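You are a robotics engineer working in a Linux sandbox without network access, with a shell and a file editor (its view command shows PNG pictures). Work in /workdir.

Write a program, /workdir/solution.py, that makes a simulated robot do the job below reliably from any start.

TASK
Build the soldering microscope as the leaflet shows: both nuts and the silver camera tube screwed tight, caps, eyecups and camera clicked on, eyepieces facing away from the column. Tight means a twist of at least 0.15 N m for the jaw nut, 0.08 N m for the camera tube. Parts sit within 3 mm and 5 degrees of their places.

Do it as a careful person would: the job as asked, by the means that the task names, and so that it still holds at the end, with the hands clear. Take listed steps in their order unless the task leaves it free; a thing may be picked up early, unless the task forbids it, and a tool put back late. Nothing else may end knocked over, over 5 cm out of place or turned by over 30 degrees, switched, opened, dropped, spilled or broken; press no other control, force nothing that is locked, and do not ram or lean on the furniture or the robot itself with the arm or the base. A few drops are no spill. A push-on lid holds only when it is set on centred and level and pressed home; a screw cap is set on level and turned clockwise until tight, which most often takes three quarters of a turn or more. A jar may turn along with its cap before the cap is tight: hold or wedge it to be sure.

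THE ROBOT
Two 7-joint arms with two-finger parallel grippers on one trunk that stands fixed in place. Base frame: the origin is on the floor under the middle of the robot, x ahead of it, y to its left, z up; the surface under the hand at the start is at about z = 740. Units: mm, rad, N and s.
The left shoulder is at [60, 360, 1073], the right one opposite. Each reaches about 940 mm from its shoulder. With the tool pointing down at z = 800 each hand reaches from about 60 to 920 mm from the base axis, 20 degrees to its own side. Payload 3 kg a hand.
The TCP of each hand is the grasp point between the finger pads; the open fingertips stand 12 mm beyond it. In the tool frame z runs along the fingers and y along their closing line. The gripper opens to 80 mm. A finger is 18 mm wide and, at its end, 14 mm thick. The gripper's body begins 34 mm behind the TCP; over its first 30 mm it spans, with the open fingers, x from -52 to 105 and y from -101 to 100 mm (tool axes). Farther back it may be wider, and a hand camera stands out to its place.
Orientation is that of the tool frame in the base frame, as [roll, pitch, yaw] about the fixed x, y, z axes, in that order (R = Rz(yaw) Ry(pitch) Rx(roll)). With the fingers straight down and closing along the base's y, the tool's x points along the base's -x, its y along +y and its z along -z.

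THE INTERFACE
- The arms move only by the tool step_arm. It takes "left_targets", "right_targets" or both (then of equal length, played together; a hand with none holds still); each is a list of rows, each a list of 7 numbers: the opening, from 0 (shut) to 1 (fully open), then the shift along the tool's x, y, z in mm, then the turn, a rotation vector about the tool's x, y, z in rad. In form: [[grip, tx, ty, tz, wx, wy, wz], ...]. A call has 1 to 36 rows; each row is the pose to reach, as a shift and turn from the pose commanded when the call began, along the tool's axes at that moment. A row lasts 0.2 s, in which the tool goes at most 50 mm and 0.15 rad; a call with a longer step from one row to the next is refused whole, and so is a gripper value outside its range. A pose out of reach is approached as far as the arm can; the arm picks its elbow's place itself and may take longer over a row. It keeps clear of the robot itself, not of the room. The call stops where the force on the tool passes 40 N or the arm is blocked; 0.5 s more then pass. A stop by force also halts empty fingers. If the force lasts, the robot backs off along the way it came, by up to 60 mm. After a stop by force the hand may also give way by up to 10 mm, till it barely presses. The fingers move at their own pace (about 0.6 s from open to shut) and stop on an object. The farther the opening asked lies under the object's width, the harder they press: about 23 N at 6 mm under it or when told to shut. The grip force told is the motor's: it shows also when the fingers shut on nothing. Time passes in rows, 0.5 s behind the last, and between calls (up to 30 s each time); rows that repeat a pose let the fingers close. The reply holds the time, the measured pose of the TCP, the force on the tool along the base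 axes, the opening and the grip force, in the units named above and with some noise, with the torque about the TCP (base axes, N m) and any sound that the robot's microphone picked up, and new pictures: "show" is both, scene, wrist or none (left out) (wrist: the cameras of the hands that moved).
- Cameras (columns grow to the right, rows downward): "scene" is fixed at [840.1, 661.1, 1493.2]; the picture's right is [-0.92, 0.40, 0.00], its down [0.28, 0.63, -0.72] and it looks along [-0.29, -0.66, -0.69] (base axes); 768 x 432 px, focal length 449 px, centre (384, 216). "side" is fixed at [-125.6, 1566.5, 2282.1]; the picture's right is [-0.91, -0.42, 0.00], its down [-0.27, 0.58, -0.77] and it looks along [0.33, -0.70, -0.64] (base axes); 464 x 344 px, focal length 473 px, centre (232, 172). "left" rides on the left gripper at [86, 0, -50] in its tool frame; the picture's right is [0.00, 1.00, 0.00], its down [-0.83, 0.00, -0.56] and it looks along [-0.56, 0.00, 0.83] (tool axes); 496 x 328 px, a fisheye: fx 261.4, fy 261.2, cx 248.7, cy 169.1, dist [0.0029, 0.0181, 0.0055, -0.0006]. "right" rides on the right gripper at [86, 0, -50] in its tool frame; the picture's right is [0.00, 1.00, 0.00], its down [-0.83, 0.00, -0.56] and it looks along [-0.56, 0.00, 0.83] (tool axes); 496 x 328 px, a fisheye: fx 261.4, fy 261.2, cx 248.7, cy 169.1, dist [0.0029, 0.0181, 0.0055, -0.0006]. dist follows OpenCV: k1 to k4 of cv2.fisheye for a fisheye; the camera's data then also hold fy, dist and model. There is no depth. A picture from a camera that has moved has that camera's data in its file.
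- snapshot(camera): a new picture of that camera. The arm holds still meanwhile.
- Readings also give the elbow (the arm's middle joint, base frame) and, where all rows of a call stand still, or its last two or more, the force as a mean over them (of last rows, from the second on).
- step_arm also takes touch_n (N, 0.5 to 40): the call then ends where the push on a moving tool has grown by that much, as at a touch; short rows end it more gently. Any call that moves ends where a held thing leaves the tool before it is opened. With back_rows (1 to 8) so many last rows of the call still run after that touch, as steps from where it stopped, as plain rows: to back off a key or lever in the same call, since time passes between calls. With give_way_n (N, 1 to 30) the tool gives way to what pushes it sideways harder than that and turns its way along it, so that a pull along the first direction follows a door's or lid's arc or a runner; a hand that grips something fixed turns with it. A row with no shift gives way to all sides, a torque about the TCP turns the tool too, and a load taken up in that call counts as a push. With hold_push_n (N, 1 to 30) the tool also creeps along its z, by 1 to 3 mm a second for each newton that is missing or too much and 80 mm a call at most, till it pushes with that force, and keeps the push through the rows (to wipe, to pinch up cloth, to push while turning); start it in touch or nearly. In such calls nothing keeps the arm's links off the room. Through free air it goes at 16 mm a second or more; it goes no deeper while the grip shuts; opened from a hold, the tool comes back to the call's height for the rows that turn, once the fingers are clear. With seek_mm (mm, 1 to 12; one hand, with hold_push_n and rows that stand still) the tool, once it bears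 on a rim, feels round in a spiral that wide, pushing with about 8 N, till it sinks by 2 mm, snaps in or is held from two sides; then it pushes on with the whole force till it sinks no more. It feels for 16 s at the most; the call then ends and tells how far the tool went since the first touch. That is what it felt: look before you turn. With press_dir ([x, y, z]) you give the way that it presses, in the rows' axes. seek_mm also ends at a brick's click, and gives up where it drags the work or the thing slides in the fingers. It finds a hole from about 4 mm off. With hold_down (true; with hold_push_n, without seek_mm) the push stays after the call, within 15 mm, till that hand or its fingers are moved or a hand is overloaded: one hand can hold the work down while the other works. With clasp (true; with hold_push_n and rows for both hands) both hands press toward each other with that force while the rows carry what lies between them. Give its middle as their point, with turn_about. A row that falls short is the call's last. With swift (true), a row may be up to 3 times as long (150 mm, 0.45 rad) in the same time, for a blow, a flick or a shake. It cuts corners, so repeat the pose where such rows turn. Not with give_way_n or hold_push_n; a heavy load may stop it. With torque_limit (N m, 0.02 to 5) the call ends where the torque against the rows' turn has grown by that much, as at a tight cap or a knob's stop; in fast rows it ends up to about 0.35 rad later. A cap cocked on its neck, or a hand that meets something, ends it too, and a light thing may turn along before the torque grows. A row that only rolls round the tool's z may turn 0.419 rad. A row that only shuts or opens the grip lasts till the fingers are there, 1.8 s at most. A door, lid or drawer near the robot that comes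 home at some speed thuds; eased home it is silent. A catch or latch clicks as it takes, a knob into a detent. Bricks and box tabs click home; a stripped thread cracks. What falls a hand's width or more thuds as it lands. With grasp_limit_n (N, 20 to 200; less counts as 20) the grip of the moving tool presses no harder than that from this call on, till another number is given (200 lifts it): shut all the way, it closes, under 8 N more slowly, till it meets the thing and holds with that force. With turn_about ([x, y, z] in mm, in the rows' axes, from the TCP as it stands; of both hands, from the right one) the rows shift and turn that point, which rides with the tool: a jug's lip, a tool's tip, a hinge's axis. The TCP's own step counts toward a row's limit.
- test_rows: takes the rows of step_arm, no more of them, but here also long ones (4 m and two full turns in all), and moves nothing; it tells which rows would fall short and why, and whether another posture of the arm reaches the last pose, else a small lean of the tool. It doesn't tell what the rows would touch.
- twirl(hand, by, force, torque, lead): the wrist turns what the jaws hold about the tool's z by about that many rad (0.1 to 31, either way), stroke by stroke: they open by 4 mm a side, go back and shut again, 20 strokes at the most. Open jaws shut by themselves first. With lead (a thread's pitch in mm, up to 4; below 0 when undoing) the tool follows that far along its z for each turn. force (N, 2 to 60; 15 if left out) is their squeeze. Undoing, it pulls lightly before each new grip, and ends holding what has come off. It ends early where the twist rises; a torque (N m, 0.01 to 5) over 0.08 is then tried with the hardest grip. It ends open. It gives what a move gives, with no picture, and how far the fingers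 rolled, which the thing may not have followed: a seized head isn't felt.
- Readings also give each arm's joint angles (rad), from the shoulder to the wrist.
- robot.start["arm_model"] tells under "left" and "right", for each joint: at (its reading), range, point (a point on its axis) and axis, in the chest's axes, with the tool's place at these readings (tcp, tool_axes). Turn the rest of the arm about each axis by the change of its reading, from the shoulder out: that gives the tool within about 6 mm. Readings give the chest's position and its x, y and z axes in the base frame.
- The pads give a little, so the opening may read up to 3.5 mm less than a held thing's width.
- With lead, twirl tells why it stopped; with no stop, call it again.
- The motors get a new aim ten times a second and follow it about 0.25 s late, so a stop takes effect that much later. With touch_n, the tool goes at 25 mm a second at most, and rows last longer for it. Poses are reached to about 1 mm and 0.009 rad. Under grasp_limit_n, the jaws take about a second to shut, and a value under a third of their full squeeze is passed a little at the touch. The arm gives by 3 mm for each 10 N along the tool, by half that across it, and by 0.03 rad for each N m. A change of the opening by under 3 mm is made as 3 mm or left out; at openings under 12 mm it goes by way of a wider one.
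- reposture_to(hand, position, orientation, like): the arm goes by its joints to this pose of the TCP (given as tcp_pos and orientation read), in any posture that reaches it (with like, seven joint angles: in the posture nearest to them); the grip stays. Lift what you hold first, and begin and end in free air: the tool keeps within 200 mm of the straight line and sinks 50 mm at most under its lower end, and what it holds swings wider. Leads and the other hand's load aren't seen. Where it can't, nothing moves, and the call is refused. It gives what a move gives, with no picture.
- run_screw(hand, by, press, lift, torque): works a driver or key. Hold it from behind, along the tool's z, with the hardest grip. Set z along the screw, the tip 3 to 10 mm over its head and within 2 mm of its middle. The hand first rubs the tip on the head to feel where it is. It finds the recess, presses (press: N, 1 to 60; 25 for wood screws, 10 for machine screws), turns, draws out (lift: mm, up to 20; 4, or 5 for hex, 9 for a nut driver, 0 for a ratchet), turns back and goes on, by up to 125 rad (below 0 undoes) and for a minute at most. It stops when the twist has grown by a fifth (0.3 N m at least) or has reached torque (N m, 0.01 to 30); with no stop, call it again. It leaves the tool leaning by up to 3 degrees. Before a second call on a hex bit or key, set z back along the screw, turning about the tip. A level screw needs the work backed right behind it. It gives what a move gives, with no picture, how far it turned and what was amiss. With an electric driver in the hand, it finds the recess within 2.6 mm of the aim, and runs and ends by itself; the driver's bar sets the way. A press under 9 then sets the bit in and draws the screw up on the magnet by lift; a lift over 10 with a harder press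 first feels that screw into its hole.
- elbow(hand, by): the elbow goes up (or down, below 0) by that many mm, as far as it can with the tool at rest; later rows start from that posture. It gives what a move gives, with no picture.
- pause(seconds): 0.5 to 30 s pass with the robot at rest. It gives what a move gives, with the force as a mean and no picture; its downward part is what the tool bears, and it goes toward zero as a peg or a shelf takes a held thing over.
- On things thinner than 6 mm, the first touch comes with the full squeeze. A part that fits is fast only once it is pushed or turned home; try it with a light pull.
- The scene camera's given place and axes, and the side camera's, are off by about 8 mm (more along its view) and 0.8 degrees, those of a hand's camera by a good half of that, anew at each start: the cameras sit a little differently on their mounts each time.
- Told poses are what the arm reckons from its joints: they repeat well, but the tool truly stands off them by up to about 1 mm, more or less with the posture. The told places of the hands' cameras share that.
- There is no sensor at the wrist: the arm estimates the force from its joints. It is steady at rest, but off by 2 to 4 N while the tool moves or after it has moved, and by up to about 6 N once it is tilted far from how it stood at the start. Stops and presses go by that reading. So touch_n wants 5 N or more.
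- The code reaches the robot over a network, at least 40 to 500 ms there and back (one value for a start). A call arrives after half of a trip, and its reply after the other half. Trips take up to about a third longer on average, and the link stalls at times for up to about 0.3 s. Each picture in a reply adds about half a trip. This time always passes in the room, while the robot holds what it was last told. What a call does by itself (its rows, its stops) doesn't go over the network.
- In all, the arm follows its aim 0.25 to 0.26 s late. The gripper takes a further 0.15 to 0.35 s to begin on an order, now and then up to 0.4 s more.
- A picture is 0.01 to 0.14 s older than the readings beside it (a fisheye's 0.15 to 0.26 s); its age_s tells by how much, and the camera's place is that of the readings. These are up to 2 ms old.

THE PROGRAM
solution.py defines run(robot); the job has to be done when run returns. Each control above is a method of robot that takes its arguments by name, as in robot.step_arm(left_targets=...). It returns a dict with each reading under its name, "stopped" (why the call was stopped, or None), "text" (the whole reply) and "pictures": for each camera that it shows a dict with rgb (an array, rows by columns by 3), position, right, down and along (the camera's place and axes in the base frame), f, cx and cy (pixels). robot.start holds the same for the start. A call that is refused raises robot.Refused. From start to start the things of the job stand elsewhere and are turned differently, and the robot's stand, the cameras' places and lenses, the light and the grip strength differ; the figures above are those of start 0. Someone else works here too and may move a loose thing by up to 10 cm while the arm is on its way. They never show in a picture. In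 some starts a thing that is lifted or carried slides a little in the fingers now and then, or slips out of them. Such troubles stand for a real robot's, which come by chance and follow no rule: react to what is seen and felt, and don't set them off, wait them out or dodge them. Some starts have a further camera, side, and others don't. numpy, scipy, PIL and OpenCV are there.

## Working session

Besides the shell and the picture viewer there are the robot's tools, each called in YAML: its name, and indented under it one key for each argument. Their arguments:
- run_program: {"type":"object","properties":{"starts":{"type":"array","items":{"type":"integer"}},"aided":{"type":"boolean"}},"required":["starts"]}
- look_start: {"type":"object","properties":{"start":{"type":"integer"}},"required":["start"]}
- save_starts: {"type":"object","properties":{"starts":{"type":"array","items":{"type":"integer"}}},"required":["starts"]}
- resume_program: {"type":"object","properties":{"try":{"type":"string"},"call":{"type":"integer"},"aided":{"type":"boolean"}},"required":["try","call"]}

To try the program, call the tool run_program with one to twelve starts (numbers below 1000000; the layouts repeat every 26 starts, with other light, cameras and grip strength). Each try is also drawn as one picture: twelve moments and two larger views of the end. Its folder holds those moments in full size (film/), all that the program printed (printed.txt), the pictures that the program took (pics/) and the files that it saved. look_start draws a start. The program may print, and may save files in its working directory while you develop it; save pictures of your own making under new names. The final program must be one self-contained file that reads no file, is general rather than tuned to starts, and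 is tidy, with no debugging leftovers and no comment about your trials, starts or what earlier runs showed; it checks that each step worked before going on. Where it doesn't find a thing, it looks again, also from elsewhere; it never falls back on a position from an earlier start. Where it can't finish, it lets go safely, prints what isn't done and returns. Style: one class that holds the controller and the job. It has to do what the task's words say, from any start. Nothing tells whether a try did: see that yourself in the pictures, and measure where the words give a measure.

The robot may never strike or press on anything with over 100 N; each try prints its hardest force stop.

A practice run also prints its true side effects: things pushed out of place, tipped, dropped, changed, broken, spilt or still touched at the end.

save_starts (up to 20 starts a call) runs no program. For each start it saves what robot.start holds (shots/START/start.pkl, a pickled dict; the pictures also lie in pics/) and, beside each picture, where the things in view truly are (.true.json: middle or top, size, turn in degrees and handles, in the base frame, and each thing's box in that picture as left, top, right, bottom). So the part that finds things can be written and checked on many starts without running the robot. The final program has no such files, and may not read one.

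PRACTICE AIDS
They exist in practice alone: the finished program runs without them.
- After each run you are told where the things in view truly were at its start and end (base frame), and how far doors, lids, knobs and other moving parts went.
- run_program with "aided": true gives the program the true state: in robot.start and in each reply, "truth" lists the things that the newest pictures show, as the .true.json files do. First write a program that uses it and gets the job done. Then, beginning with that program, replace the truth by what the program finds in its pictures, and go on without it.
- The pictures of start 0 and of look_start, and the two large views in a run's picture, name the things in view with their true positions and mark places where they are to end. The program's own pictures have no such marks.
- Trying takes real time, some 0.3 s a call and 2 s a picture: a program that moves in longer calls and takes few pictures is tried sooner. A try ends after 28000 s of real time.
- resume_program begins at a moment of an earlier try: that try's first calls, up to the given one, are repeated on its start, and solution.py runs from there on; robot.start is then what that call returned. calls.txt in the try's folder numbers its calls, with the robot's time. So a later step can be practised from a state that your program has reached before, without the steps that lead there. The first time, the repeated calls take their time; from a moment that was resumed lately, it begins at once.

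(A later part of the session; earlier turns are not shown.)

```bash
cd /workdir; cat dev/c2_solid.py dev/c3_view.py dev/c4_hand.py
```

```text
# ---------------------------------------------------------------- solids

SOLID = np.dtype([("T", float, (4, 4)), ("half", float, 3), ("round", bool), ("bore", float, 2),
                  ("round_bore", bool), ("colour", float, 3), ("vague", bool), ("drawn", bool)])

# Colours are relative to the bench top. Metal mirrors its surroundings, so its colour is vague.
COLOURS = {
    "bench": (1.0, 1.0, 1.0), "cream": (1.6, 1.52, 1.3), "white": (1.65, 1.6, 1.45),
    "black": (0.34, 0.33, 0.31), "foam": (0.52, 0.51, 0.49), "blue": (0.25, 0.45, 0.95),
    "cyan": (0.3, 0.95, 1.1), "green": (0.3, 0.7, 0.35), "red": (1.3, 0.25, 0.22),
    "glass": (0.42, 0.66, 0.85), "metal": (1.15, 1.15, 1.1), "unknown": (1.0, 1.0, 1.0),
}


def solid(colour, outer, z0, z1, at=None, bore=None, drawn=True):
    """A rod (outer is a radius) or a block (outer is two widths), perhaps with a bore."""
    s = np.zeros(1, SOLID)
    s["T"] = (np.eye(4) if at is None else at) @ pose(z=(z0 + z1) / 2)
    s["round"] = np.isscalar(outer)
    s["half"][0, :2] = outer if np.isscalar(outer) else np.divide(outer, 2)
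    s["half"][0, 2] = (z1 - z0) / 2
    if bore is not None:
        s["round_bore"] = np.isscalar(bore)
        s["bore"] = bore if np.isscalar(bore) else np.divide(bore, 2)
    s["colour"] = COLOURS[colour]
    s["vague"] = colour in ("metal", "unknown")
    s["drawn"] = drawn
    return s


def join(*shapes):
    return np.concatenate([np.zeros(0, SOLID), *shapes])


def placed(shape, T):
    out = shape.copy()
    out["T"] = T @ shape["T"]
    return out


def prism_span(o, d, half, is_round):
    """Where rays enter and leave endless upright prisms."""
    low, high = (-half - o) / d, (half - o) / d
    enter, leave = np.minimum(low, high).max(1), np.maximum(low, high).min(1)
    a, b = dot(d, d), dot(o, d)
    square = b * b - a * (dot(o, o) - half[:, 0] ** 2)
    root = np.where(square > 0, np.sqrt(abs(square)), -1e6)
    return np.where(is_round, (-b - root) / a, enter), np.where(is_round, (-b + root) / a, leave)


def cast(solids, origin, rays):
    """For each ray the distance, the solid, its surface normal and whether that is in a bore."""
    centre = solids["T"][:, :3, 3] - origin
    along = rays @ centre.T
    reach = dot(solids["half"], solids["half"])
    ray, which = np.nonzero((dot(centre, centre) - along ** 2 < reach) & (along > -np.sqrt(reach)))
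    R = solids["T"][which, :3, :3]
    half, bore = solids["half"][which], solids["bore"][which]
    o = -np.einsum("nji,nj->ni", R, centre[which])
    d = np.einsum("nji,nj->ni", R, rays[ray]) + 1e-9
    enter, leave = prism_span(o[:, :2], d[:, :2], half[:, :2], solids["round"][which])
    low, high = (-half[:, 2] - o[:, 2]) / d[:, 2], (half[:, 2] - o[:, 2]) / d[:, 2]
    on_end = np.minimum(low, high) > enter
    enter, leave = np.maximum(enter, np.minimum(low, high)), np.minimum(leave, np.maximum(low, high))
    bore_in, bore_out = prism_span(o[:, :2], d[:, :2], bore, solids["round_bore"][which])
    in_bore = (bore[:, 0] > 0) & (bore_in < enter) & (enter < bore_out)
    enter = np.where(in_bore, bore_out, enter)
    hits = np.flatnonzero((enter < leave) & (enter > 0))
    hits = hits[np.argsort(-enter[hits])]
    first = np.full(len(rays), -1)
    first[ray[hits]] = hits
    found, k = first >= 0, first[first >= 0]
    spot = o[k, :2] + d[k, :2] * enter[k, None]
    is_round = np.where(in_bore[k], solids["round_bore"][which[k]], solids["round"][which[k]])
    share = abs(spot) / np.where(in_bore[k, None], bore[k], half[k, :2])
    wall = np.where(is_round[:, None], unit(spot), np.sign(spot) * (share >= share[:, ::-1]))
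    local = np.c_[np.where(in_bore[k, None], -wall, wall), np.zeros(len(k))]
    ends = on_end[k] & ~in_bore[k]
    local[ends] = -np.sign(d[k][ends, 2:]) * [0, 0, 1]
    depth, index = np.full(len(rays), 1e5), np.full(len(rays), -1)
    normal, inside = np.zeros((len(rays), 3)), np.zeros(len(rays), bool)
    depth[found], index[found], inside[found] = enter[k], which[k], in_bore[k]
    normal[found] = np.einsum("nij,nj->ni", R[k], local)
    return depth, index, normal, inside


def shade(solids, origin, rays):
    """The expected colour along each ray, whether it is vague, and the distance."""
    depth, index, normal, inside = cast(solids, origin, rays)
    light = (0.7 + 0.3 * normal[:, 2]) * np.where(inside, 0.6, 1.0)
    return solids["colour"][index] * light[:, None], solids["vague"][index] | (index < 0), depth


def extents(solids):
    """How far each solid reaches from its middle along the base axes."""
    return np.einsum("nij,nj->ni", abs(solids["T"][:, :3, :3]), solids["half"])


def tops(solids):
    return solids["T"][:, 2, 3] + extents(solids)[:, 2]


def distances(solids, points):
    """The signed distance of each point from the nearest solid; bores count as filled."""
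    points = np.asarray(points, float)
    best = np.full(points.shape[:-1], 1e3)
    low, high = points.reshape(-1, 3).min(0), points.reshape(-1, 3).max(0)
    centre, extent = solids["T"][:, :3, 3], extents(solids)
    for s in solids[((centre - extent < high + 130) & (centre + extent > low - 130)).all(1)]:
        x, y, z = np.moveaxis(abs((points - s["T"][:3, 3]) @ s["T"][:3, :3]), -1, 0)
        z = z - s["half"][2]
        if s["round"]:
            x, y = np.hypot(x, y) - s["half"][0], -1e3
        else:
            x, y = x - s["half"][0], y - s["half"][1]
        outside = np.sqrt(np.maximum(x, 0) ** 2 + np.maximum(y, 0) ** 2 + np.maximum(z, 0) ** 2)
        best = np.minimum(best, outside + np.minimum(np.maximum(np.maximum(x, y), z), 0))
    return best


def rim_points(half, is_round, spacing):
    """Points on the outline of a cross-section, scaled to unit size, and their tangents."""
    if is_round:
        count = max(10, int(2 * PI * half[0] / spacing))
        a = np.arange(count) * 2 * PI / count
        return np.c_[np.cos(a), np.sin(a)], np.c_[-np.sin(a), np.cos(a)]
    points, tangents = [], []
    for k in (0, 1):
        run = spread(half[k], spacing)
        for side in (-1, 1):
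            points.append(np.roll(np.c_[run, np.full(len(run), side)], k, 1))
            tangents.append(np.tile(np.roll([1.0, 0.0], k), (len(run), 1)))
    return np.vstack(points), np.vstack(tangents)


def spread(half, spacing):
    count = int(np.clip(2 * half / spacing, 1, 30))
    return (np.arange(count) + 0.5) * 2 / count - 1


def edge_points(solids, eye, spacing):
    """Points on the edges and outlines of solids as seen from the eye, and their tangents."""
    points, tangents, source = [], [], []
    for k, s in enumerate(solids):
        if not s["drawn"]:
            continue
        seen_from = apply(inverse(s["T"]), eye)
        sections = [(s["half"][:2], s["round"])]
        if s["bore"][0] > 0:
            sections.append((s["bore"], s["round_bore"]))
        for is_bore, (half, is_round) in enumerate(sections):
            rim, along = rim_points(half, is_round, spacing)
            ends = (-1, 1) if s["half"][2] > 0.3 else (np.sign(seen_from[2]),)
            spots = [np.c_[rim, np.full(len(rim), end)] for end in ends]
            ways = [np.c_[along, np.zeros(len(rim))] for _ in ends]
            corners = [(-1, -1), (-1, 1), (1, -1), (1, 1)]
            if is_round:
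                off = np.arccos(min(1.0, half[0] / (np.hypot(*seen_from[:2]) + 1e-9)))
                a = np.arctan2(seen_from[1], seen_from[0]) + np.array([-off, off])
                corners = np.c_[np.cos(a), np.sin(a)]
            if not is_bore and s["half"][2] > 1.2:
                run = spread(s["half"][2], spacing)
                spots += [np.c_[np.tile(corner, (len(run), 1)), run] for corner in corners]
                ways += [np.tile([0.0, 0.0, 1.0], (len(run), 1)) for _ in corners]
            spots = np.vstack(spots)
            points.append(apply(s["T"], spots * np.r_[half, s["half"][2]]))
            tangents.append(np.vstack(ways) @ s["T"][:3, :3].T)
            source.append(np.c_[spots, np.full(len(spots), k), np.full(len(spots), is_bore)])
    return np.vstack(points), np.vstack(tangents), np.vstack(source)


# ---------------------------------------------------------------- pictures

def camera_pose(picture):
    return frame([picture["right"], picture["down"], picture["along"]], picture["position"])


def make_view(picture, T, hand=None, blockers=None):
    """A picture with its camera's pose, and the solids that rode with that camera."""
    rgb = np.asarray(picture["rgb"], np.float32)
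    return SimpleNamespace(
        image=cv2.GaussianBlur(rgb, (0, 0), 0.6), T=T, hand=hand,
        blockers=join() if blockers is None else blockers,
        focal=np.array([picture["f"], picture.get("fy", picture["f"])], float),
        centre=np.array([picture["cx"], picture["cy"]], float), lens=picture.get("dist"))


def changed_view(view, blockers, move=np.eye(4)):
    """The view with more things in the way, and moved together with them."""
    out = SimpleNamespace(**vars(view))
    out.T, out.blockers = move @ view.T, placed(join(view.blockers, blockers), move)
    return out


def lens_gain(lens, angle):
    t = angle * angle
    return 1 + t * (lens[0] + t * (lens[1] + t * (lens[2] + t * lens[3])))


def project(view, points):
    """The pixels at which points of the base frame appear."""
    q = (points - view.T[:3, 3]) @ view.T[:3, :3]
    if view.lens is None:
        scale = 1 / np.maximum(q[..., 2], 1e-3)
    else:
        radius = np.hypot(q[..., 0], q[..., 1]) + 1e-9
        angle = np.minimum(np.arctan2(radius, q[..., 2]), 1.5)
        scale = angle * lens_gain(view.lens, angle) / radius
    return q[..., :2] * scale[..., None] * view.focal + view.centre


def pixel_rays(view, pixels):
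    """The directions in the base frame along which pixels look."""
    flat = (pixels - view.centre) / view.focal
    if view.lens is None:
        return unit(np.concatenate([flat, np.ones_like(flat[..., :1])], -1)) @ view.T[:3, :3].T
    radius = np.linalg.norm(flat, axis=-1, keepdims=True) + 1e-9
    angle = radius
    for _ in range(5):
        angle = radius / lens_gain(view.lens, angle)
    return np.concatenate([flat / radius * np.sin(angle), np.cos(angle)], -1) @ view.T[:3, :3].T


def in_picture(view, pixels, margin=3):
    size = np.array(view.image.shape[1::-1])
    return ((pixels > margin) & (pixels < size - 1 - margin)).all(-1)


def sample(image, pixels):
    flat = pixels.reshape(len(pixels), -1, 2).astype(np.float32)
    values = cv2.remap(image, flat, None, cv2.INTER_LINEAR, borderMode=cv2.BORDER_REPLICATE)
    return values.reshape(pixels.shape[:-1] + image.shape[2:])


def visible_edges(view, solids, others, pitch=3.5):
    """The edge points that the view should show clearly, with the colour step across each."""
    eye = view.T[:3, 3]
    spacing = pitch * np.linalg.norm(solids["T"][:, :3, 3].mean(0) - eye) / view.focal[0]
    points, tangents, source = edge_points(solids, eye, spacing)
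    scene = join(solids, others, view.blockers)
    pixels = project(view, points)
    way = project(view, points + 0.2 * tangents) - pixels
    far = np.linalg.norm(points - eye, axis=1)
    keep = in_picture(view, pixels, 5) & (np.linalg.norm(way, axis=1) > 0.06 * view.focal[0] / far)
    keep[keep] = cast(scene, eye, unit(points[keep] - eye))[0] > far[keep] - 1.0
    points, pixels, far, source, tangents = points[keep], pixels[keep], far[keep], source[keep], tangents[keep]
    across = unit(way[keep])[:, ::-1] * [1, -1]
    probes = pixels[:, None] + across[:, None] * np.array([-2.6, -0.5, 0.5, 2.6])[:, None]
    colour, vague, depth = shade(scene, eye, pixel_rays(view, probes.reshape(-1, 2)))
    colour, vague, depth = colour.reshape(-1, 4, 3), vague.reshape(-1, 4), depth.reshape(-1, 4)
    steps = np.linalg.norm(np.diff(colour, axis=1), axis=2)
    unsure = vague[:, 1] | vague[:, 2]
    jump = abs(depth[:, 1] - depth[:, 2]) > 4
    contrast = np.where(unsure & (jump | (steps[:, 1] > 0.05)), np.maximum(steps[:, 1], 0.3), steps[:, 1])
    trust = np.clip(contrast / 0.6, 0, 1) * np.clip(1.3 - steps[:, ::2].max(1) / (contrast + 1e-6), 0, 1)
    trust = np.where(jump & (contrast < 0.15), 0.12, trust)
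    trust *= np.where(jump | (points[:, 2] > TABLE_Z + 1.5), 1.0, 0.3)
    keep = (trust > 0.1) & (depth.min(1) > far - 25)
    step = unit(colour[:, 2] - colour[:, 1]) * (steps[:, 1] > np.where(unsure, 0.9, 0.3))[:, None]
    return SimpleNamespace(points=points[keep], pixels=pixels[keep], across=across[keep],
                           tangents=tangents[keep], step=step[keep], trust=trust[keep], source=source[keep])


def edge_strength(change, level, step):
    """How clearly a change of colour shows an expected step (of any kind, if that is zero)."""
    size = np.where(step.any(-1), dot(change, step), 0.8 * np.sqrt(dot(change, change)))
    return np.maximum(size, 0) / (0.05 * level + 3.0)


def find_edges(view, edges, reach):
    """Notes the four clearest colour steps across each edge point: their offsets and strengths."""
    offsets = np.arange(-reach - 1, reach + 1.1, 0.5)
    along = edges.across[:, ::-1] * [1, -1]
    line = edges.pixels[:, None] + edges.across[:, None] * offsets[:, None]
    profile = sum(sample(view.image, line + k * along[:, None]) for k in (-1.1, 0, 1.1)) / 3
    level = profile.mean((1, 2))[:, None]
    strength = edge_strength(profile[:, 2:] - profile[:, :-2], level, edges.step[:, None])
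    strength = ndimage.gaussian_filter1d(strength, 0.8, axis=1)
    before, mid, after = strength[:, :-2], strength[:, 1:-1], strength[:, 2:]
    peaks = np.where((mid > before) & (mid >= after), mid, 0)
    spot = offsets[2:-2] + 0.25 * (before - after) / np.minimum(before - 2 * mid + after, -1e-9)
    top = np.argsort(-peaks, axis=1)[:, :4]
    edges.strength = np.take_along_axis(peaks, top, 1)
    edges.offset = np.where(edges.strength > 0, np.take_along_axis(spot, top, 1), 99.0)


def edge_slopes(view, edges, points):
    """By how many pixels each point moves across its edge for a mm along each base axis."""
    pixels = project(view, points)
    return np.stack([dot(project(view, points + 0.1 * e) - pixels, edges.across) * 10 for e in np.eye(3)], 1)


def match_edges(view, edges, points, width):
    """Each point's miss in pixels, and its weight."""
    misses = edges.offset - dot(project(view, points) - edges.pixels, edges.across)[:, None]
    clear = edges.strength ** 2 / (edges.strength ** 2 + 1)
    weights = clear * edges.strength / (edges.strength.max(1, keepdims=True) + 1e-6)
    weights = weights / (1 + (misses / width) ** 2) ** 2
    best = weights.argmax(1)[:, None]
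    return np.take_along_axis(misses, best, 1)[:, 0], np.take_along_axis(weights, best, 1)[:, 0] * edges.trust


# ---------------------------------------------------------------- the robot's body

def hand_solids(opening):
    """The fingers and the gripper's body in the tool frame."""
    parts = [solid("unknown", (40, 204), -64, -34)]
    for side in (-1, 1):
        parts += [solid("unknown", (18.5, 14.5), -8, 12, pose(0, side * (opening / 2 + 7.25))),
                  solid("unknown", (20, 19), -21, -8, pose(0, side * (opening / 2 + 12.5))),
                  solid("unknown", (22, 19), -34, -21, pose(0, side * (opening / 2 + 18)))]
    return join(*parts)


def surface_points(solids, spacing):
    points = []
    for s in solids:
        runs = [np.linspace(-1, 1, int(np.ceil(2 * half / spacing)) + 1) for half in s["half"]]
        grid = np.stack(np.meshgrid(*runs), -1).reshape(-1, 3)
        grid = grid[abs(grid).max(1) > 0.999]
        if s["round"]:
            grid[:, :2] = unit(grid[:, :2]) * abs(grid[:, :2]).max(1, keepdims=True)
        points.append(apply(s["T"], grid * s["half"]))
    return np.vstack(points)


WRIST_POINTS = np.vstack([
    surface_points(join(solid("unknown", (62, 204), -105, -64), solid("unknown", 50, -150, -105),
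                        solid("unknown", (45, 12), -100, -72, pose(50))), 22),
    surface_points(join(solid("unknown", (33, 36), -82, -45, pose(-36)),
                        solid("unknown", (40, 30), -86, -47, pose(89))), 12)])


def hand_points(opening):
    """Points all over the gripper and its camera, the body's first and the fingers' second."""
    solids = hand_solids(opening)
    return np.vstack([WRIST_POINTS, surface_points(solids[:1], 12)]), surface_points(solids[1:], 9)


BALL_RADII = np.array([85, 80, 80, 75, 70, 55, 55, 65, 60, 75])


def arm_balls(arm, q):
    """The centres of balls that cover the links, from the upper arm down, and the tool poses."""
    points, axes, tools = arm_links(arm, q)
    shoulder, elbow, wrist = points[:, 0], points[:, 3], points[:, 4]
    fore, flange = wrist - elbow, tools[:, :3, 3] - 160 * tools[:, :3, 2]
    centres = [(shoulder + elbow) / 2, elbow - 40 * axes[:, 3], elbow + 40 * axes[:, 3],
               elbow + 0.3 * fore, elbow + 0.6 * fore, wrist - 70 * axes[:, 5],
               wrist + 70 * axes[:, 5], wrist, flange - 70 * tools[:, :3, 2], flange]
    return np.stack(centres, 1), tools
```

```bash
cd /workdir; cat dev/c5_parts.py dev/c6_fit.py
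```

```text
# ---------------------------------------------------------------- the kit

SIDES = (-1, 1)
EYE_TUBES = [pose(-47.5, 31 * side, 116, pitch=-35 * DEG) for side in SIDES]
FOOT, TOP, FLANK = (0, 0, -1), (0, 0, 1), (1, 0, 0)

SHAPES = {
    "base": join(
        solid("cream", (240, 170), 0, 17), solid("cream", (230, 160), 17, 20, drawn=False),
        solid("cream", (44.2, 44.2), 20, 70, pose(85), (21.3, 21.3)),
        *[solid("metal", 2.8, 20, 27.7, pose(-25, 68 * side)) for side in SIDES]),
    "holder": join(
        solid("blue", (153.7, 51.7), 0, 11.9), solid("blue", (63.5, 22), 11.9, 17.8),
        *[join(solid("blue", (28, 34.7), 11.9, 19.8, pose(45.75 * side)),
               solid("blue", (38.6, 3.6), 11.9, 21.5, pose(40.45 * side, 19.15)),
               solid("blue", (38.6, 3.6), 11.9, 21.5, pose(40.45 * side, -19.15)),
               solid("metal", 3.0, 19.8, 35.5, pose(47 * side)),
               solid("black", 3.2, 11.9, 12, pose(68 * side))) for side in SIDES]),
    "board": join(solid("green", (61.8, 33.9), 0, 1.7), solid("metal", (24, 34), 1.7, 4.1)),
    "tray": join(
        solid("cyan", (61.4, 59.6), 0, 3),
        *[solid("cyan", (5.3, 53.3), 3, 11.9, pose(19 * side)) for side in SIDES]),
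    "jaw": join(
        solid("metal", (23.7, 33.9), 0, 10, pose(-0.2)),
        solid("metal", (10.8, 33.9), -0.5, 0, pose(15.85, 0, 6.6, pitch=39 * DEG)),
        solid("black", 3.3, 10, 10.1)),
    "nut": join(solid("black", 7.0, 0, 4, drawn=False), solid("black", 11.8, 4, 14, bore=3.1)),
    "column": solid("metal", (20, 20), 0, 200),
    "block": solid("foam", (64, 64), 0, 35, bore=(24.5, 24.5)),
    "sleeve": solid("black", 18.1, 0, 70, bore=14.4),
    "arm": join(
        solid("cream", (40.2, 40.2), 0, 58, bore=(22, 22)),
        solid("cream", (35.5, 35.7), 0.5, 43.5, pose(-37.85)),
        solid("cream", (25, 31.8), 0, 14.6, pose(-68.1)),
        solid("cream", 35.1, 0, 15.9, pose(-110), 27.1),
        *[solid("black", 13.6, 22, 36, pose(-39, 0, 28, roll=side * PI / 2)) for side in SIDES]),
    "cap": solid("black", (27.6, 27.6), 0, 16),
    "ring": join(solid("white", 26.1, 0, 26.2, bore=21.2), solid("white", 29.7, 26.2, 36.5, bore=21.2)),
    "lens": join(
        solid("black", 20.1, 0, 18.2), solid("black", 25.8, 18.2, 29, bore=16.15),
        solid("red", 25.85, 21.3, 24.4, bore=25.0)),
    "head": join(
        solid("black", 15.5, 0, 22, drawn=False), solid("cream", 27.8, 22, 66.5),
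        solid("black", 28.65, 36.4, 52.3), solid("cream", (64, 49.8), 64.4, 96.1, pose(5.1)),
        solid("metal", 8.9, 96.1, 96.5, pose(19.1)), solid("metal", 5.5, 96.5, 103, pose(19.1), drawn=False),
        *[join(solid("black", 14.8, -21.8, 0, tube, 12.3), solid("cream", 17.05, -49, -21.8, tube))
          for tube in EYE_TUBES]),
    "stand": solid("foam", 42.0, 0, 24, bore=18.0),
    "tube": join(
        solid("metal", 13.4, 0, 34.1), solid("black", 9.25, -0.2, 0),
        solid("black", 8.8, 34.1, 34.3), solid("black", 4.3, 40.7, 40.9),
        *[solid("black", 8.45 - 0.68 * k, 34.3 + k, 35.3 + k, drawn=False) for k in range(6)]),
    "camera": join(
        solid("black", 14.2, 0, 8.2, drawn=False), solid("red", 21.85, 8.2, 35.3),
        solid("black", 15.9, 37.3, 37.5)),
    "eyepiece": join(
        solid("metal", 11.2, 0, 19.2), solid("black", 14.55, 19.2, 40),
        solid("black", 11.85, 40, 46.8), solid("glass", 8.8, 46.8, 47)),
    "cup": join(
        solid("black", 15.9, 0, 10, bore=12.6), solid("black", 17.9, 10, 13.9, bore=12.6),
        solid("black", 17.9, 13.9, 16.7, bore=17.8)),
    "leaflet": join(solid("white", (2, 420), 0, 297, pose(1, pitch=29 * DEG)),
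                    solid("unknown", (300, 400), 0, 12, pose(160), drawn=False)),
}


def part(count, turns, rest=np.eye(4), rack=None, alike=1):
    """How many there are, in how many turns it is the same (0 if round), how it lies ready on the
    bench and on what, and in how many turns it might be mistaken for itself."""
    return SimpleNamespace(count=count, turns=turns, rest=rest, rack=rack, alike=alike)


KIT = {
    "base": part(1, 1, alike=2), "leaflet": part(1, 1, alike=2), "holder": part(1, 2),
    "arm": part(1, 1), "head": part(1, 1, pose(z=4), "stand"), "column": part(1, 4, pose(z=5), "block"),
    "board": part(1, 2, pose(z=12), "tray", 4), "ring": part(1, 0), "lens": part(1, 0),
    "camera": part(1, 0), "sleeve": part(1, 0), "eyepiece": part(2, 0), "cup": part(2, 0),
    "cap": part(1, 4), "nut": part(2, 0), "jaw": part(2, 1, alike=4),
    "tube": part(1, 0, pose(-17, 0, 13.4, pitch=PI / 2), alike=2),
}


def ready_shape(kind):
    """A part as it lies ready on the bench, with its rack."""
    entry = KIT[kind]
    return join(placed(SHAPES[kind], entry.rest), *([SHAPES[entry.rack]] if entry.rack else []))


def lie(kind, down=None):
    """A part on the bench: ready, or fallen so that this direction of its own points down."""
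    entry = KIT[kind]
    if down is None:
        return SimpleNamespace(shape=ready_shape(kind), rest=entry.rest, rack=entry.rack, down=None,
                               turns=entry.turns or int(entry.alike > 1), alike=entry.alike)
    rest = pose(pitch=angle_between(down, FOOT)) @ pose(yaw=-np.arctan2(down[1], down[0]))
    points = apply(rest, surface_points(SHAPES[kind], 4))
    rest = shifted(rest, -np.r_[(points.min(0) + points.max(0))[:2] / 2, points[:, 2].min()])
    shape = placed(SHAPES[kind], rest)
    shape["drawn"] = True
    turns, alike = (entry.turns, entry.alike) if down in (FOOT, TOP) else (1, 2)
    return SimpleNamespace(shape=shape, rest=rest, rack=None, down=down, turns=turns, alike=alike)


def solids_of(thing):
    return placed(SHAPES[thing.kind], thing.T)


def symmetries(kind):
    count = KIT[kind].turns or 24
    return [pose(yaw=2 * PI * k / count) for k in range(count)]


def grips(width, z, floor, x=0.0, yaw=0.0, tilts=(0, 15, -15, 30, -30, 45, 60), cost=0.0):
    """Ways to hold a part of that width at (x, z), the fingertips staying above a floor.

    The tool leans about its closing line by each tilt; above 0 that raises the camera.
    """
    found = []
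    for tilt in np.array(tilts) * DEG:
        height = max(z, floor + 12 * np.cos(tilt) + 9.3 * abs(np.sin(tilt)))
        T = pose(x, 0, height, yaw) @ TOOL_DOWN @ pose(pitch=tilt)
        found.append(SimpleNamespace(T=T, width=width, tilt=tilt, cost=cost, skew=0.0))
    return found


def both_ways(*place, yaw=0.0, **options):
    return grips(*place, yaw=yaw, **options) + grips(*place, yaw=yaw + PI, **options)


def or_askew(square):
    """A light part may also be taken askew: the pads then turn it square."""
    return square + [SimpleNamespace(**vars(grip) | {"cost": 2.0, "skew": skew})
                     for grip in square for skew in (-0.2, 0.2)]


def end_to_end(length):
    """Ways to hold a round part that lies on its side by its two ends."""
    return [SimpleNamespace(T=pose(4.5, 0, length / 2, pitch=-PI / 2) @ pose(yaw=side * PI / 2),
                            width=length, tilt=0.0, cost=1.5, skew=0.0) for side in SIDES]


GRIPS = {
    "holder": (both_ways(51.7, 0, 1.5, 22) + both_ways(41.9, 0, 13, 31, cost=0.3)
               + both_ways(51.7, 0, 1.5, 46, cost=0.6)),
    "board": grips(33.9, 0, -4.2),
    "jaw": or_askew(both_ways(33.9, 0, 2.8)),
    "nut": grips(23.6, 0, 1.8),
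    "column": grips(20, 183, 0),
    "sleeve": grips(36.2, 58, 0, tilts=(0, 30, 45, 70, 80, 90)),
    "arm": both_ways(40.2, 53, 0) + both_ways(31.8, 0, 1.5, -66, cost=0.5),
    "cap": or_askew(grips(27.6, 0, 1.8)),
    "ring": grips(59.1, 0, 27.3),
    "lens": grips(51.7, 0, 19.8),
    "head": both_ways(54, 85, 0, 8),
    "tube": (grips(26.8, 27, 0, tilts=(0, 15, -15, 30, -30))
             + grips(26.8, 21, 0, 3.5, tilts=(45, 60, 75, 90, 105, 120))
             + grips(26.8, 21, 0, -3.5, tilts=(-45, -60, -75, -90)) + end_to_end(40.9)
             + grips(26.8, 24, 0, 11, tilts=(60,), cost=2.0) + grips(26.8, 11, 0, 11, tilts=(120,), cost=2.0)),
    "camera": grips(43.7, 27, 0),
    "eyepiece": grips(29.1, 34, 0),
    "cup": grips(35.9, 0, 3.0) + grips(35.9, 20, 0, tilts=(52,)),
}



def all_round(width, z, x=0.0, yaws=(0.0,)):
    """Ways to hold a part at (x, z) from every side, with the pads' middle or nearer their tips."""
    return [SimpleNamespace(T=pose(x, 0, z, yaw) @ TOOL_DOWN @ pose(pitch=tilt) @ pose(z=-back),
                            width=width, tilt=tilt, cost=back / 6, skew=0.0)
            for yaw, tilt, back in product(yaws, np.arange(-165, 181, 15) * DEG, (0, 5, 9))]


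# The directions that may point down once a part has fallen, and further ways to hold it then.
FALLS = {
    "holder": ([], []),
    "board": ([FOOT], all_round(33.9, 3.8)),
    "jaw": ([(-1, 0, 0), TOP], all_round(33.9, 5, yaws=(0, PI))),
    "nut": ([FLANK, TOP], all_round(23.6, 9)),
    "column": ([FLANK, FOOT], all_round(20, 115) + all_round(20, 50)[::3] + all_round(20, 170)[::3]),
    "sleeve": ([FLANK], all_round(36.2, 42) + all_round(36.2, 12) + all_round(36.2, 60)),
    "arm": ([(-0.31, 0, 0.95), (0.1, 0.84, -0.53), (0.1, -0.84, -0.53)], all_round(31.8, 7, -66, (0, PI))),
    "cap": ([FLANK, TOP], all_round(27.6, 9)),
    "ring": ([(0.99, 0, -0.14), TOP], all_round(59.1, 32) + all_round(52.2, 15)),
    "lens": ([(0.95, 0, -0.3), TOP], all_round(51.7, 25)),
    "head": ([(-0.94, 0, -0.35), (0.34, 0.92, -0.19), (0.34, -0.92, -0.19), (0.98, 0, -0.21), FOOT],
             all_round(54, 80, 8, (0, PI)) + all_round(57, 46, yaws=np.arange(12) * PI / 6)),
    "tube": ([FOOT], []),
    "camera": ([FLANK, (0.73, 0, -0.68), TOP], all_round(43.7, 23)),
    "eyepiece": ([FLANK, TOP], all_round(29.1, 31) + all_round(22.4, 7)),
    "cup": ([(0.98, 0, -0.2), TOP], all_round(35.9, 13)),
}


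SQUAT = ("jaw", "nut", "cap", "ring", "lens", "camera", "cup")


def grips_for(thing):
    return GRIPS[thing.kind] + (FALLS[thing.kind][1] if thing.down else [])


def grasp_poses(thing, skew=0.0):
    """The poses of a part that are all the same to a grip. A round part on its side is taken level."""
    T = thing.T @ pose(yaw=skew)
    if not KIT[thing.kind].turns and abs(T[2, 2]) < 0.9:
        T = T @ pose(yaw=np.arctan2(T[2, 1], T[2, 0]))
    return [T @ turn for turn in symmetries(thing.kind)]


def leaning(kind, T, lean):
    """The pose on the bench tipped about the part's own y, with its lowest point as low as before."""
    points, tipped = surface_points(SHAPES[kind], 8), T @ pose(pitch=lean)
    return shifted(tipped, UP * (apply(T, points)[:, 2].min() - apply(tipped, points)[:, 2].min()))


def step(name, support, seat, lead, thread=0.0, torque=0.0, click=False):
    """A part goes to a seat on its support along its own z. It meets the support lead mm before
    the seat. Over the last mm of thread it is screwed, till it takes that torque."""
    return SimpleNamespace(name=name, kind=name.split()[-1], support=support, seat=seat, lead=lead,
                           thread=thread, torque=torque, click=click)


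STEPS = [
    step("holder", "base", pose(-25, 0, 20, PI / 2), 8),
    step("board", "holder", pose(z=17.8), 4),
    step("first jaw", "holder", pose(-47, 0, 19.8), 15.7),
    step("second jaw", "holder", pose(47, 0, 19.8, PI), 15.7),
    step("first nut", "holder", pose(-47, 0, 29.8), 5.7, thread=5.7, torque=0.15),
    step("second nut", "holder", pose(47, 0, 29.8), 5.7, thread=5.7, torque=0.15),
    step("column", "base", pose(85, 0, 20), 50),
    step("sleeve", "column", pose(z=50), 150),
    step("arm", "column", pose(z=120), 80),
    step("cap", "column", pose(z=188), 12, click=True),
    step("ring", "arm", pose(-110, 0, -10.3), 26.2),
    step("lens", "ring", pose(z=18.8), 18.2),
    step("head", "lens", pose(z=7), 22),
    step("tube", "head", pose(19.1, 0, 96.1), 7, thread=3.0, torque=0.08),
    step("camera", "tube", pose(z=34.1), 7, click=True),
    step("first eyepiece", "head", EYE_TUBES[0] @ pose(z=-19.2), 19.2),
    step("second eyepiece", "head", EYE_TUBES[1] @ pose(z=-19.2), 19.2),
    step("first cup", "first eyepiece", pose(z=40), 6.8, click=True),
    step("second cup", "second eyepiece", pose(z=40), 6.8, click=True),
]


def microscope(base):
    """The solids of the base at this pose and of each step's part on it."""
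    poses = {"base": base}
    for entry in STEPS:
        poses[entry.name] = poses[entry.support] @ entry.seat
    return [placed(SHAPES[name.split()[-1]], T) for name, T in poses.items()]


# ---------------------------------------------------------------- the room

FULLY_OPEN = 80.0
PLATE_TOP = 20
UP = np.array([0.0, 0.0, 1.0])
BENCH = solid("bench", (3000, 3000), TABLE_Z - 100, TABLE_Z, drawn=False)


def keep_out(x0, x1, y0, y1, height):
    return solid("unknown", (x1 - x0, y1 - y0), 0, height, pose((x0 + x1) / 2, (y0 + y1) / 2), drawn=False)


def layer(height):
    """The space over the bench up to a height."""
    return placed(keep_out(200, 1700, -1500, 1500, height), pose(z=TABLE_Z))


UNSEEN_ROOM = join(BENCH, layer(245), placed(keep_out(-1500, 1500, -640, -540, 1300), pose(z=TABLE_Z)))

# The walls and the other work on the bench, from the bench's near right corner.
SURROUNDINGS = join(keep_out(-1000, 2000, -110, -5, 1300), keep_out(705, 800, -100, 2000, 1300),
                    keep_out(330, 700, 1085, 2000, 400), keep_out(0, 330, 1095, 2000, 30))


# ---------------------------------------------------------------- fitting shapes to pictures

VIEW_DOUBT = np.array([0.2, 0.2, 0.2, 0.0006, 0.0006, 0.0006])
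MOUNT_DOUBT = np.array([6.0, 6.0, 6.0, 0.012, 0.012, 0.012])
TRIAL_MOVES = np.vstack([np.zeros(6), qmc.Halton(6, seed=0).random(1000) * 4 - 2])


def guess(shape, T, doubt, axes=None):
    """A shape at a pose, with the doubt of each shift and turn along some axes (else level ones)."""
    return SimpleNamespace(shape=shape, T=T, start=T, doubt=np.array(doubt, float), move=np.zeros(6),
                           axes=pose(*T[:3, 3]) if axes is None else axes, support=0.0, seen=0.0)


def level_doubt(shift, turn, height=0.5, tilt=1e-4):
    return [shift, shift, height, tilt, tilt, turn]


def twist_slopes(axes, points, slope):
    """How the misses change with a small shift and turn of the points along some axes."""
    local = slope @ axes[:3, :3]
    return np.c_[local, np.cross(apply(inverse(axes), points), local)]


def set_move(item, move):
    item.move = move
    item.T = rigid(item.axes @ from_twist(move) @ inverse(item.axes) @ item.start)


def sightings(item, views, scene, reach):
    """The item's edge points in each view that shows it, searched so many pixels to each side."""
    found = []
    for k, view in enumerate(views):
        solids = placed(item.shape, item.T)
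        centres = solids["T"][:, :3, 3]
        margin = np.linalg.norm(solids["half"], axis=1) / np.linalg.norm(centres - view.T[:3, 3], axis=1)
        if in_picture(view, project(view, centres), -margin[:, None] * view.focal[0]).any():
            edges = visible_edges(view, solids, scene)
            if len(edges.points) >= 5:
                find_edges(view, edges, reach)
                found.append((k, edges, apply(inverse(item.T), edges.points)))
    return found


def coarse_fit(item, views, scene):
    """Tries moves all over the item's range of doubt, improves the best few and keeps the best."""
    radius = np.linalg.norm(apply(inverse(item.axes) @ item.T, item.shape["T"][:, :3, 3]), axis=1).max() + 15
    span = np.linalg.norm(item.doubt[:3]) + radius * np.linalg.norm(item.doubt[3:])
    nearest = min(np.linalg.norm(view.T[:3, 3] - item.axes[:3, 3]) for view in views)
    reach = int(np.clip(2 * span * views[0].focal[0] / nearest, 4, 26))
    rows = [np.c_[twist_slopes(item.axes, e.points, edge_slopes(views[k], e, e.points)) * item.doubt,
                  e.trust, e.offset, e.strength ** 2 / (e.strength ** 2 + 1)]
            for k, e, _ in sightings(item, views, scene, reach)]
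    if not rows:
        return
    rows = np.vstack(rows).astype(np.float32)
    rows = rows[::1 + len(rows) // 450]
    slopes, trust, (offsets, clear) = rows[:, :6], rows[:, 6], np.split(rows[:, 7:], 2, 1)

    def judge(moves, width):
        misses = offsets - (moves.astype(np.float32) @ slopes.T)[..., None]
        agreement = clear / (1 + (misses / width) ** 2)
        return agreement.max(2) @ trust * (1 - 0.008 * dot(moves, moves)), misses, agreement

    moves = TRIAL_MOVES[np.r_[0, np.argsort(-judge(TRIAL_MOVES, 1 + reach / 10)[0])[:20]]]
    for width in np.geomspace(1 + reach / 8, 1, 9):
        _, misses, agreement = judge(moves, width)
        best = agreement.argmax(2)[..., None]
        weights = np.take_along_axis(agreement, best, 2) ** 2 * trust[:, None] / width ** 2
        pull = (weights * np.take_along_axis(misses, best, 2))[..., 0] @ slopes - moves
        moves = moves + np.linalg.solve(slopes.T @ (weights * slopes) + np.eye(6), pull[..., None])[..., 0]
    set_move(item, moves[judge(moves, 1.0)[0].argmax()] * item.doubt)


def fine_fit(items, views, scene, widths=(2.0, 0.9), calibrate=False):
    """Moves the items till their edges lie on those in the views, and notes how well they do.

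    Each view may be a little off. When calibrating, so may each camera's mount: these errors
    are returned.
    """
    doubt = np.concatenate([np.tile(MOUNT_DOUBT if calibrate else VIEW_DOUBT, 2),
                            np.tile(VIEW_DOUBT, len(views)), *[item.doubt for item in items]])
    state = np.zeros((2 + len(views) + len(items), 6))
    state[2 + len(views):] = [item.move for item in items]
    moved = [SimpleNamespace(**vars(view)) for view in views]
    for width in widths:
        seen = [sightings(item, moved, join(scene, *[placed(o.shape, o.T) for o in items if o is not item]),
                          int(2 * width + 1)) for item in items]
        for _ in range(4):
            normal, pull = np.diag(doubt ** -2), -state.ravel() / doubt ** 2
            for i, item in enumerate(items):
                total, item.seen = 0.0, 0.0
                for k, edges, own in seen[i]:
                    points = apply(item.T, own)
                    miss, weight = match_edges(moved[k], edges, points, width)
                    slope = edge_slopes(moved[k], edges, points)
                    by_camera = -twist_slopes(moved[k].T, points, slope)
                    J = np.c_[by_camera, by_camera, twist_slopes(item.axes, points, slope)]
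                    blocks = np.array([HANDS.index(views[k].hand), 2 + k, 2 + len(views) + i])
                    at = (6 * blocks[:, None] + np.arange(6)).ravel()
                    normal[np.ix_(at, at)] += J.T @ (J * weight[:, None]) / width ** 2
                    pull[at] += J.T @ (weight * miss) / width ** 2
                    total, item.seen = total + weight.sum(), item.seen + edges.trust.sum()
                item.support = total / (item.seen + 3)
            spread_left = np.linalg.inv(normal)
            state += (spread_left @ pull).reshape(-1, 6)
            for k, view in enumerate(views):
                moved[k].T = view.T @ from_twist(state[HANDS.index(view.hand)] + state[2 + k])
            for i, item in enumerate(items, 2 + len(views)):
                set_move(item, state[i].copy())
                item.error = np.sqrt(np.diag(spread_left)[6 * i:6 * i + 6])
    return dict(zip(HANDS, state[:2]))


def fit(shape, T, doubt, views, scene, axes=None):
    item = guess(shape, T, doubt, axes)
    coarse_fit(item, views, scene)
    fine_fit([item], views, scene)
    return item


def evidence(item):
    """How much speaks for a fit: both the share and the amount of its edges that show."""
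    return item.support * np.sqrt(item.seen)


def credit(item, views, scene):
    """How far to believe a fit, from 0 to 1: the views have to show enough of it, and its colours."""
    solids, votes = placed(item.shape, item.T), [np.ones(4)]
    for view in views:
        corners, eye = project(view, surface_points(solids, 15)), view.T[:3, 3]
        runs = np.linspace(corners.min(0) - 25, corners.max(0) + 25, 40).T
        pixels = np.stack(np.meshgrid(*runs), -1).reshape(-1, 2)
        pixels, others = pixels[in_picture(view, pixels)], join(scene, view.blockers)
        if len(pixels) > 100:
            behind, unknown, far = shade(others, eye, pixel_rays(view, pixels))
            colour, vague, depth = shade(join(solids, others), eye, pixel_rays(view, pixels))
            error, change = np.log((sample(view.image, pixels) + 1) / behind), np.log(colour / behind)
            around, telling = (depth == far) & ~unknown, (dot(change, change) > 0.3) & ~vague & ~unknown
            if around.any():
                error -= np.median(error[around], 0)
                votes.append((dot(error, change) > 0.5 * dot(change, change))[telling])
    return min(np.concatenate(votes).mean() / 0.65, 1) ** 2 * min(item.seen / 70, 1)


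def leaning_fit(item, views, scene):
    """The best fit near a level one for a shape that is propped up on something."""
    middle, fits = apply(item.T, item.shape["T"][:, :3, 3].mean(0)), []
    for rise, pitch, roll in product((4, 13), (-0.25, 0, 0.25), (-0.25, 0, 0.25)):
        axes = pose(*middle + rise * UP)
        T = axes @ pose(pitch=pitch, roll=roll) @ pose(*-middle) @ item.T
        fits.append(fit(item.shape, T, [5, 5, 4, 0.09, 0.09, 0.1], views, scene, axes))
    return max(fits, key=evidence)


def information(view, solids, others, axes):
    """How firmly a view would fix the shifts and turns of the solids along some axes."""
    edges = visible_edges(view, solids, others, 6.0)
    J = twist_slopes(axes, edges.points, edge_slopes(view, edges, edges.points))
    return J.T @ (J * edges.trust[:, None]) * 20 / (edges.trust.sum() + 20)
```

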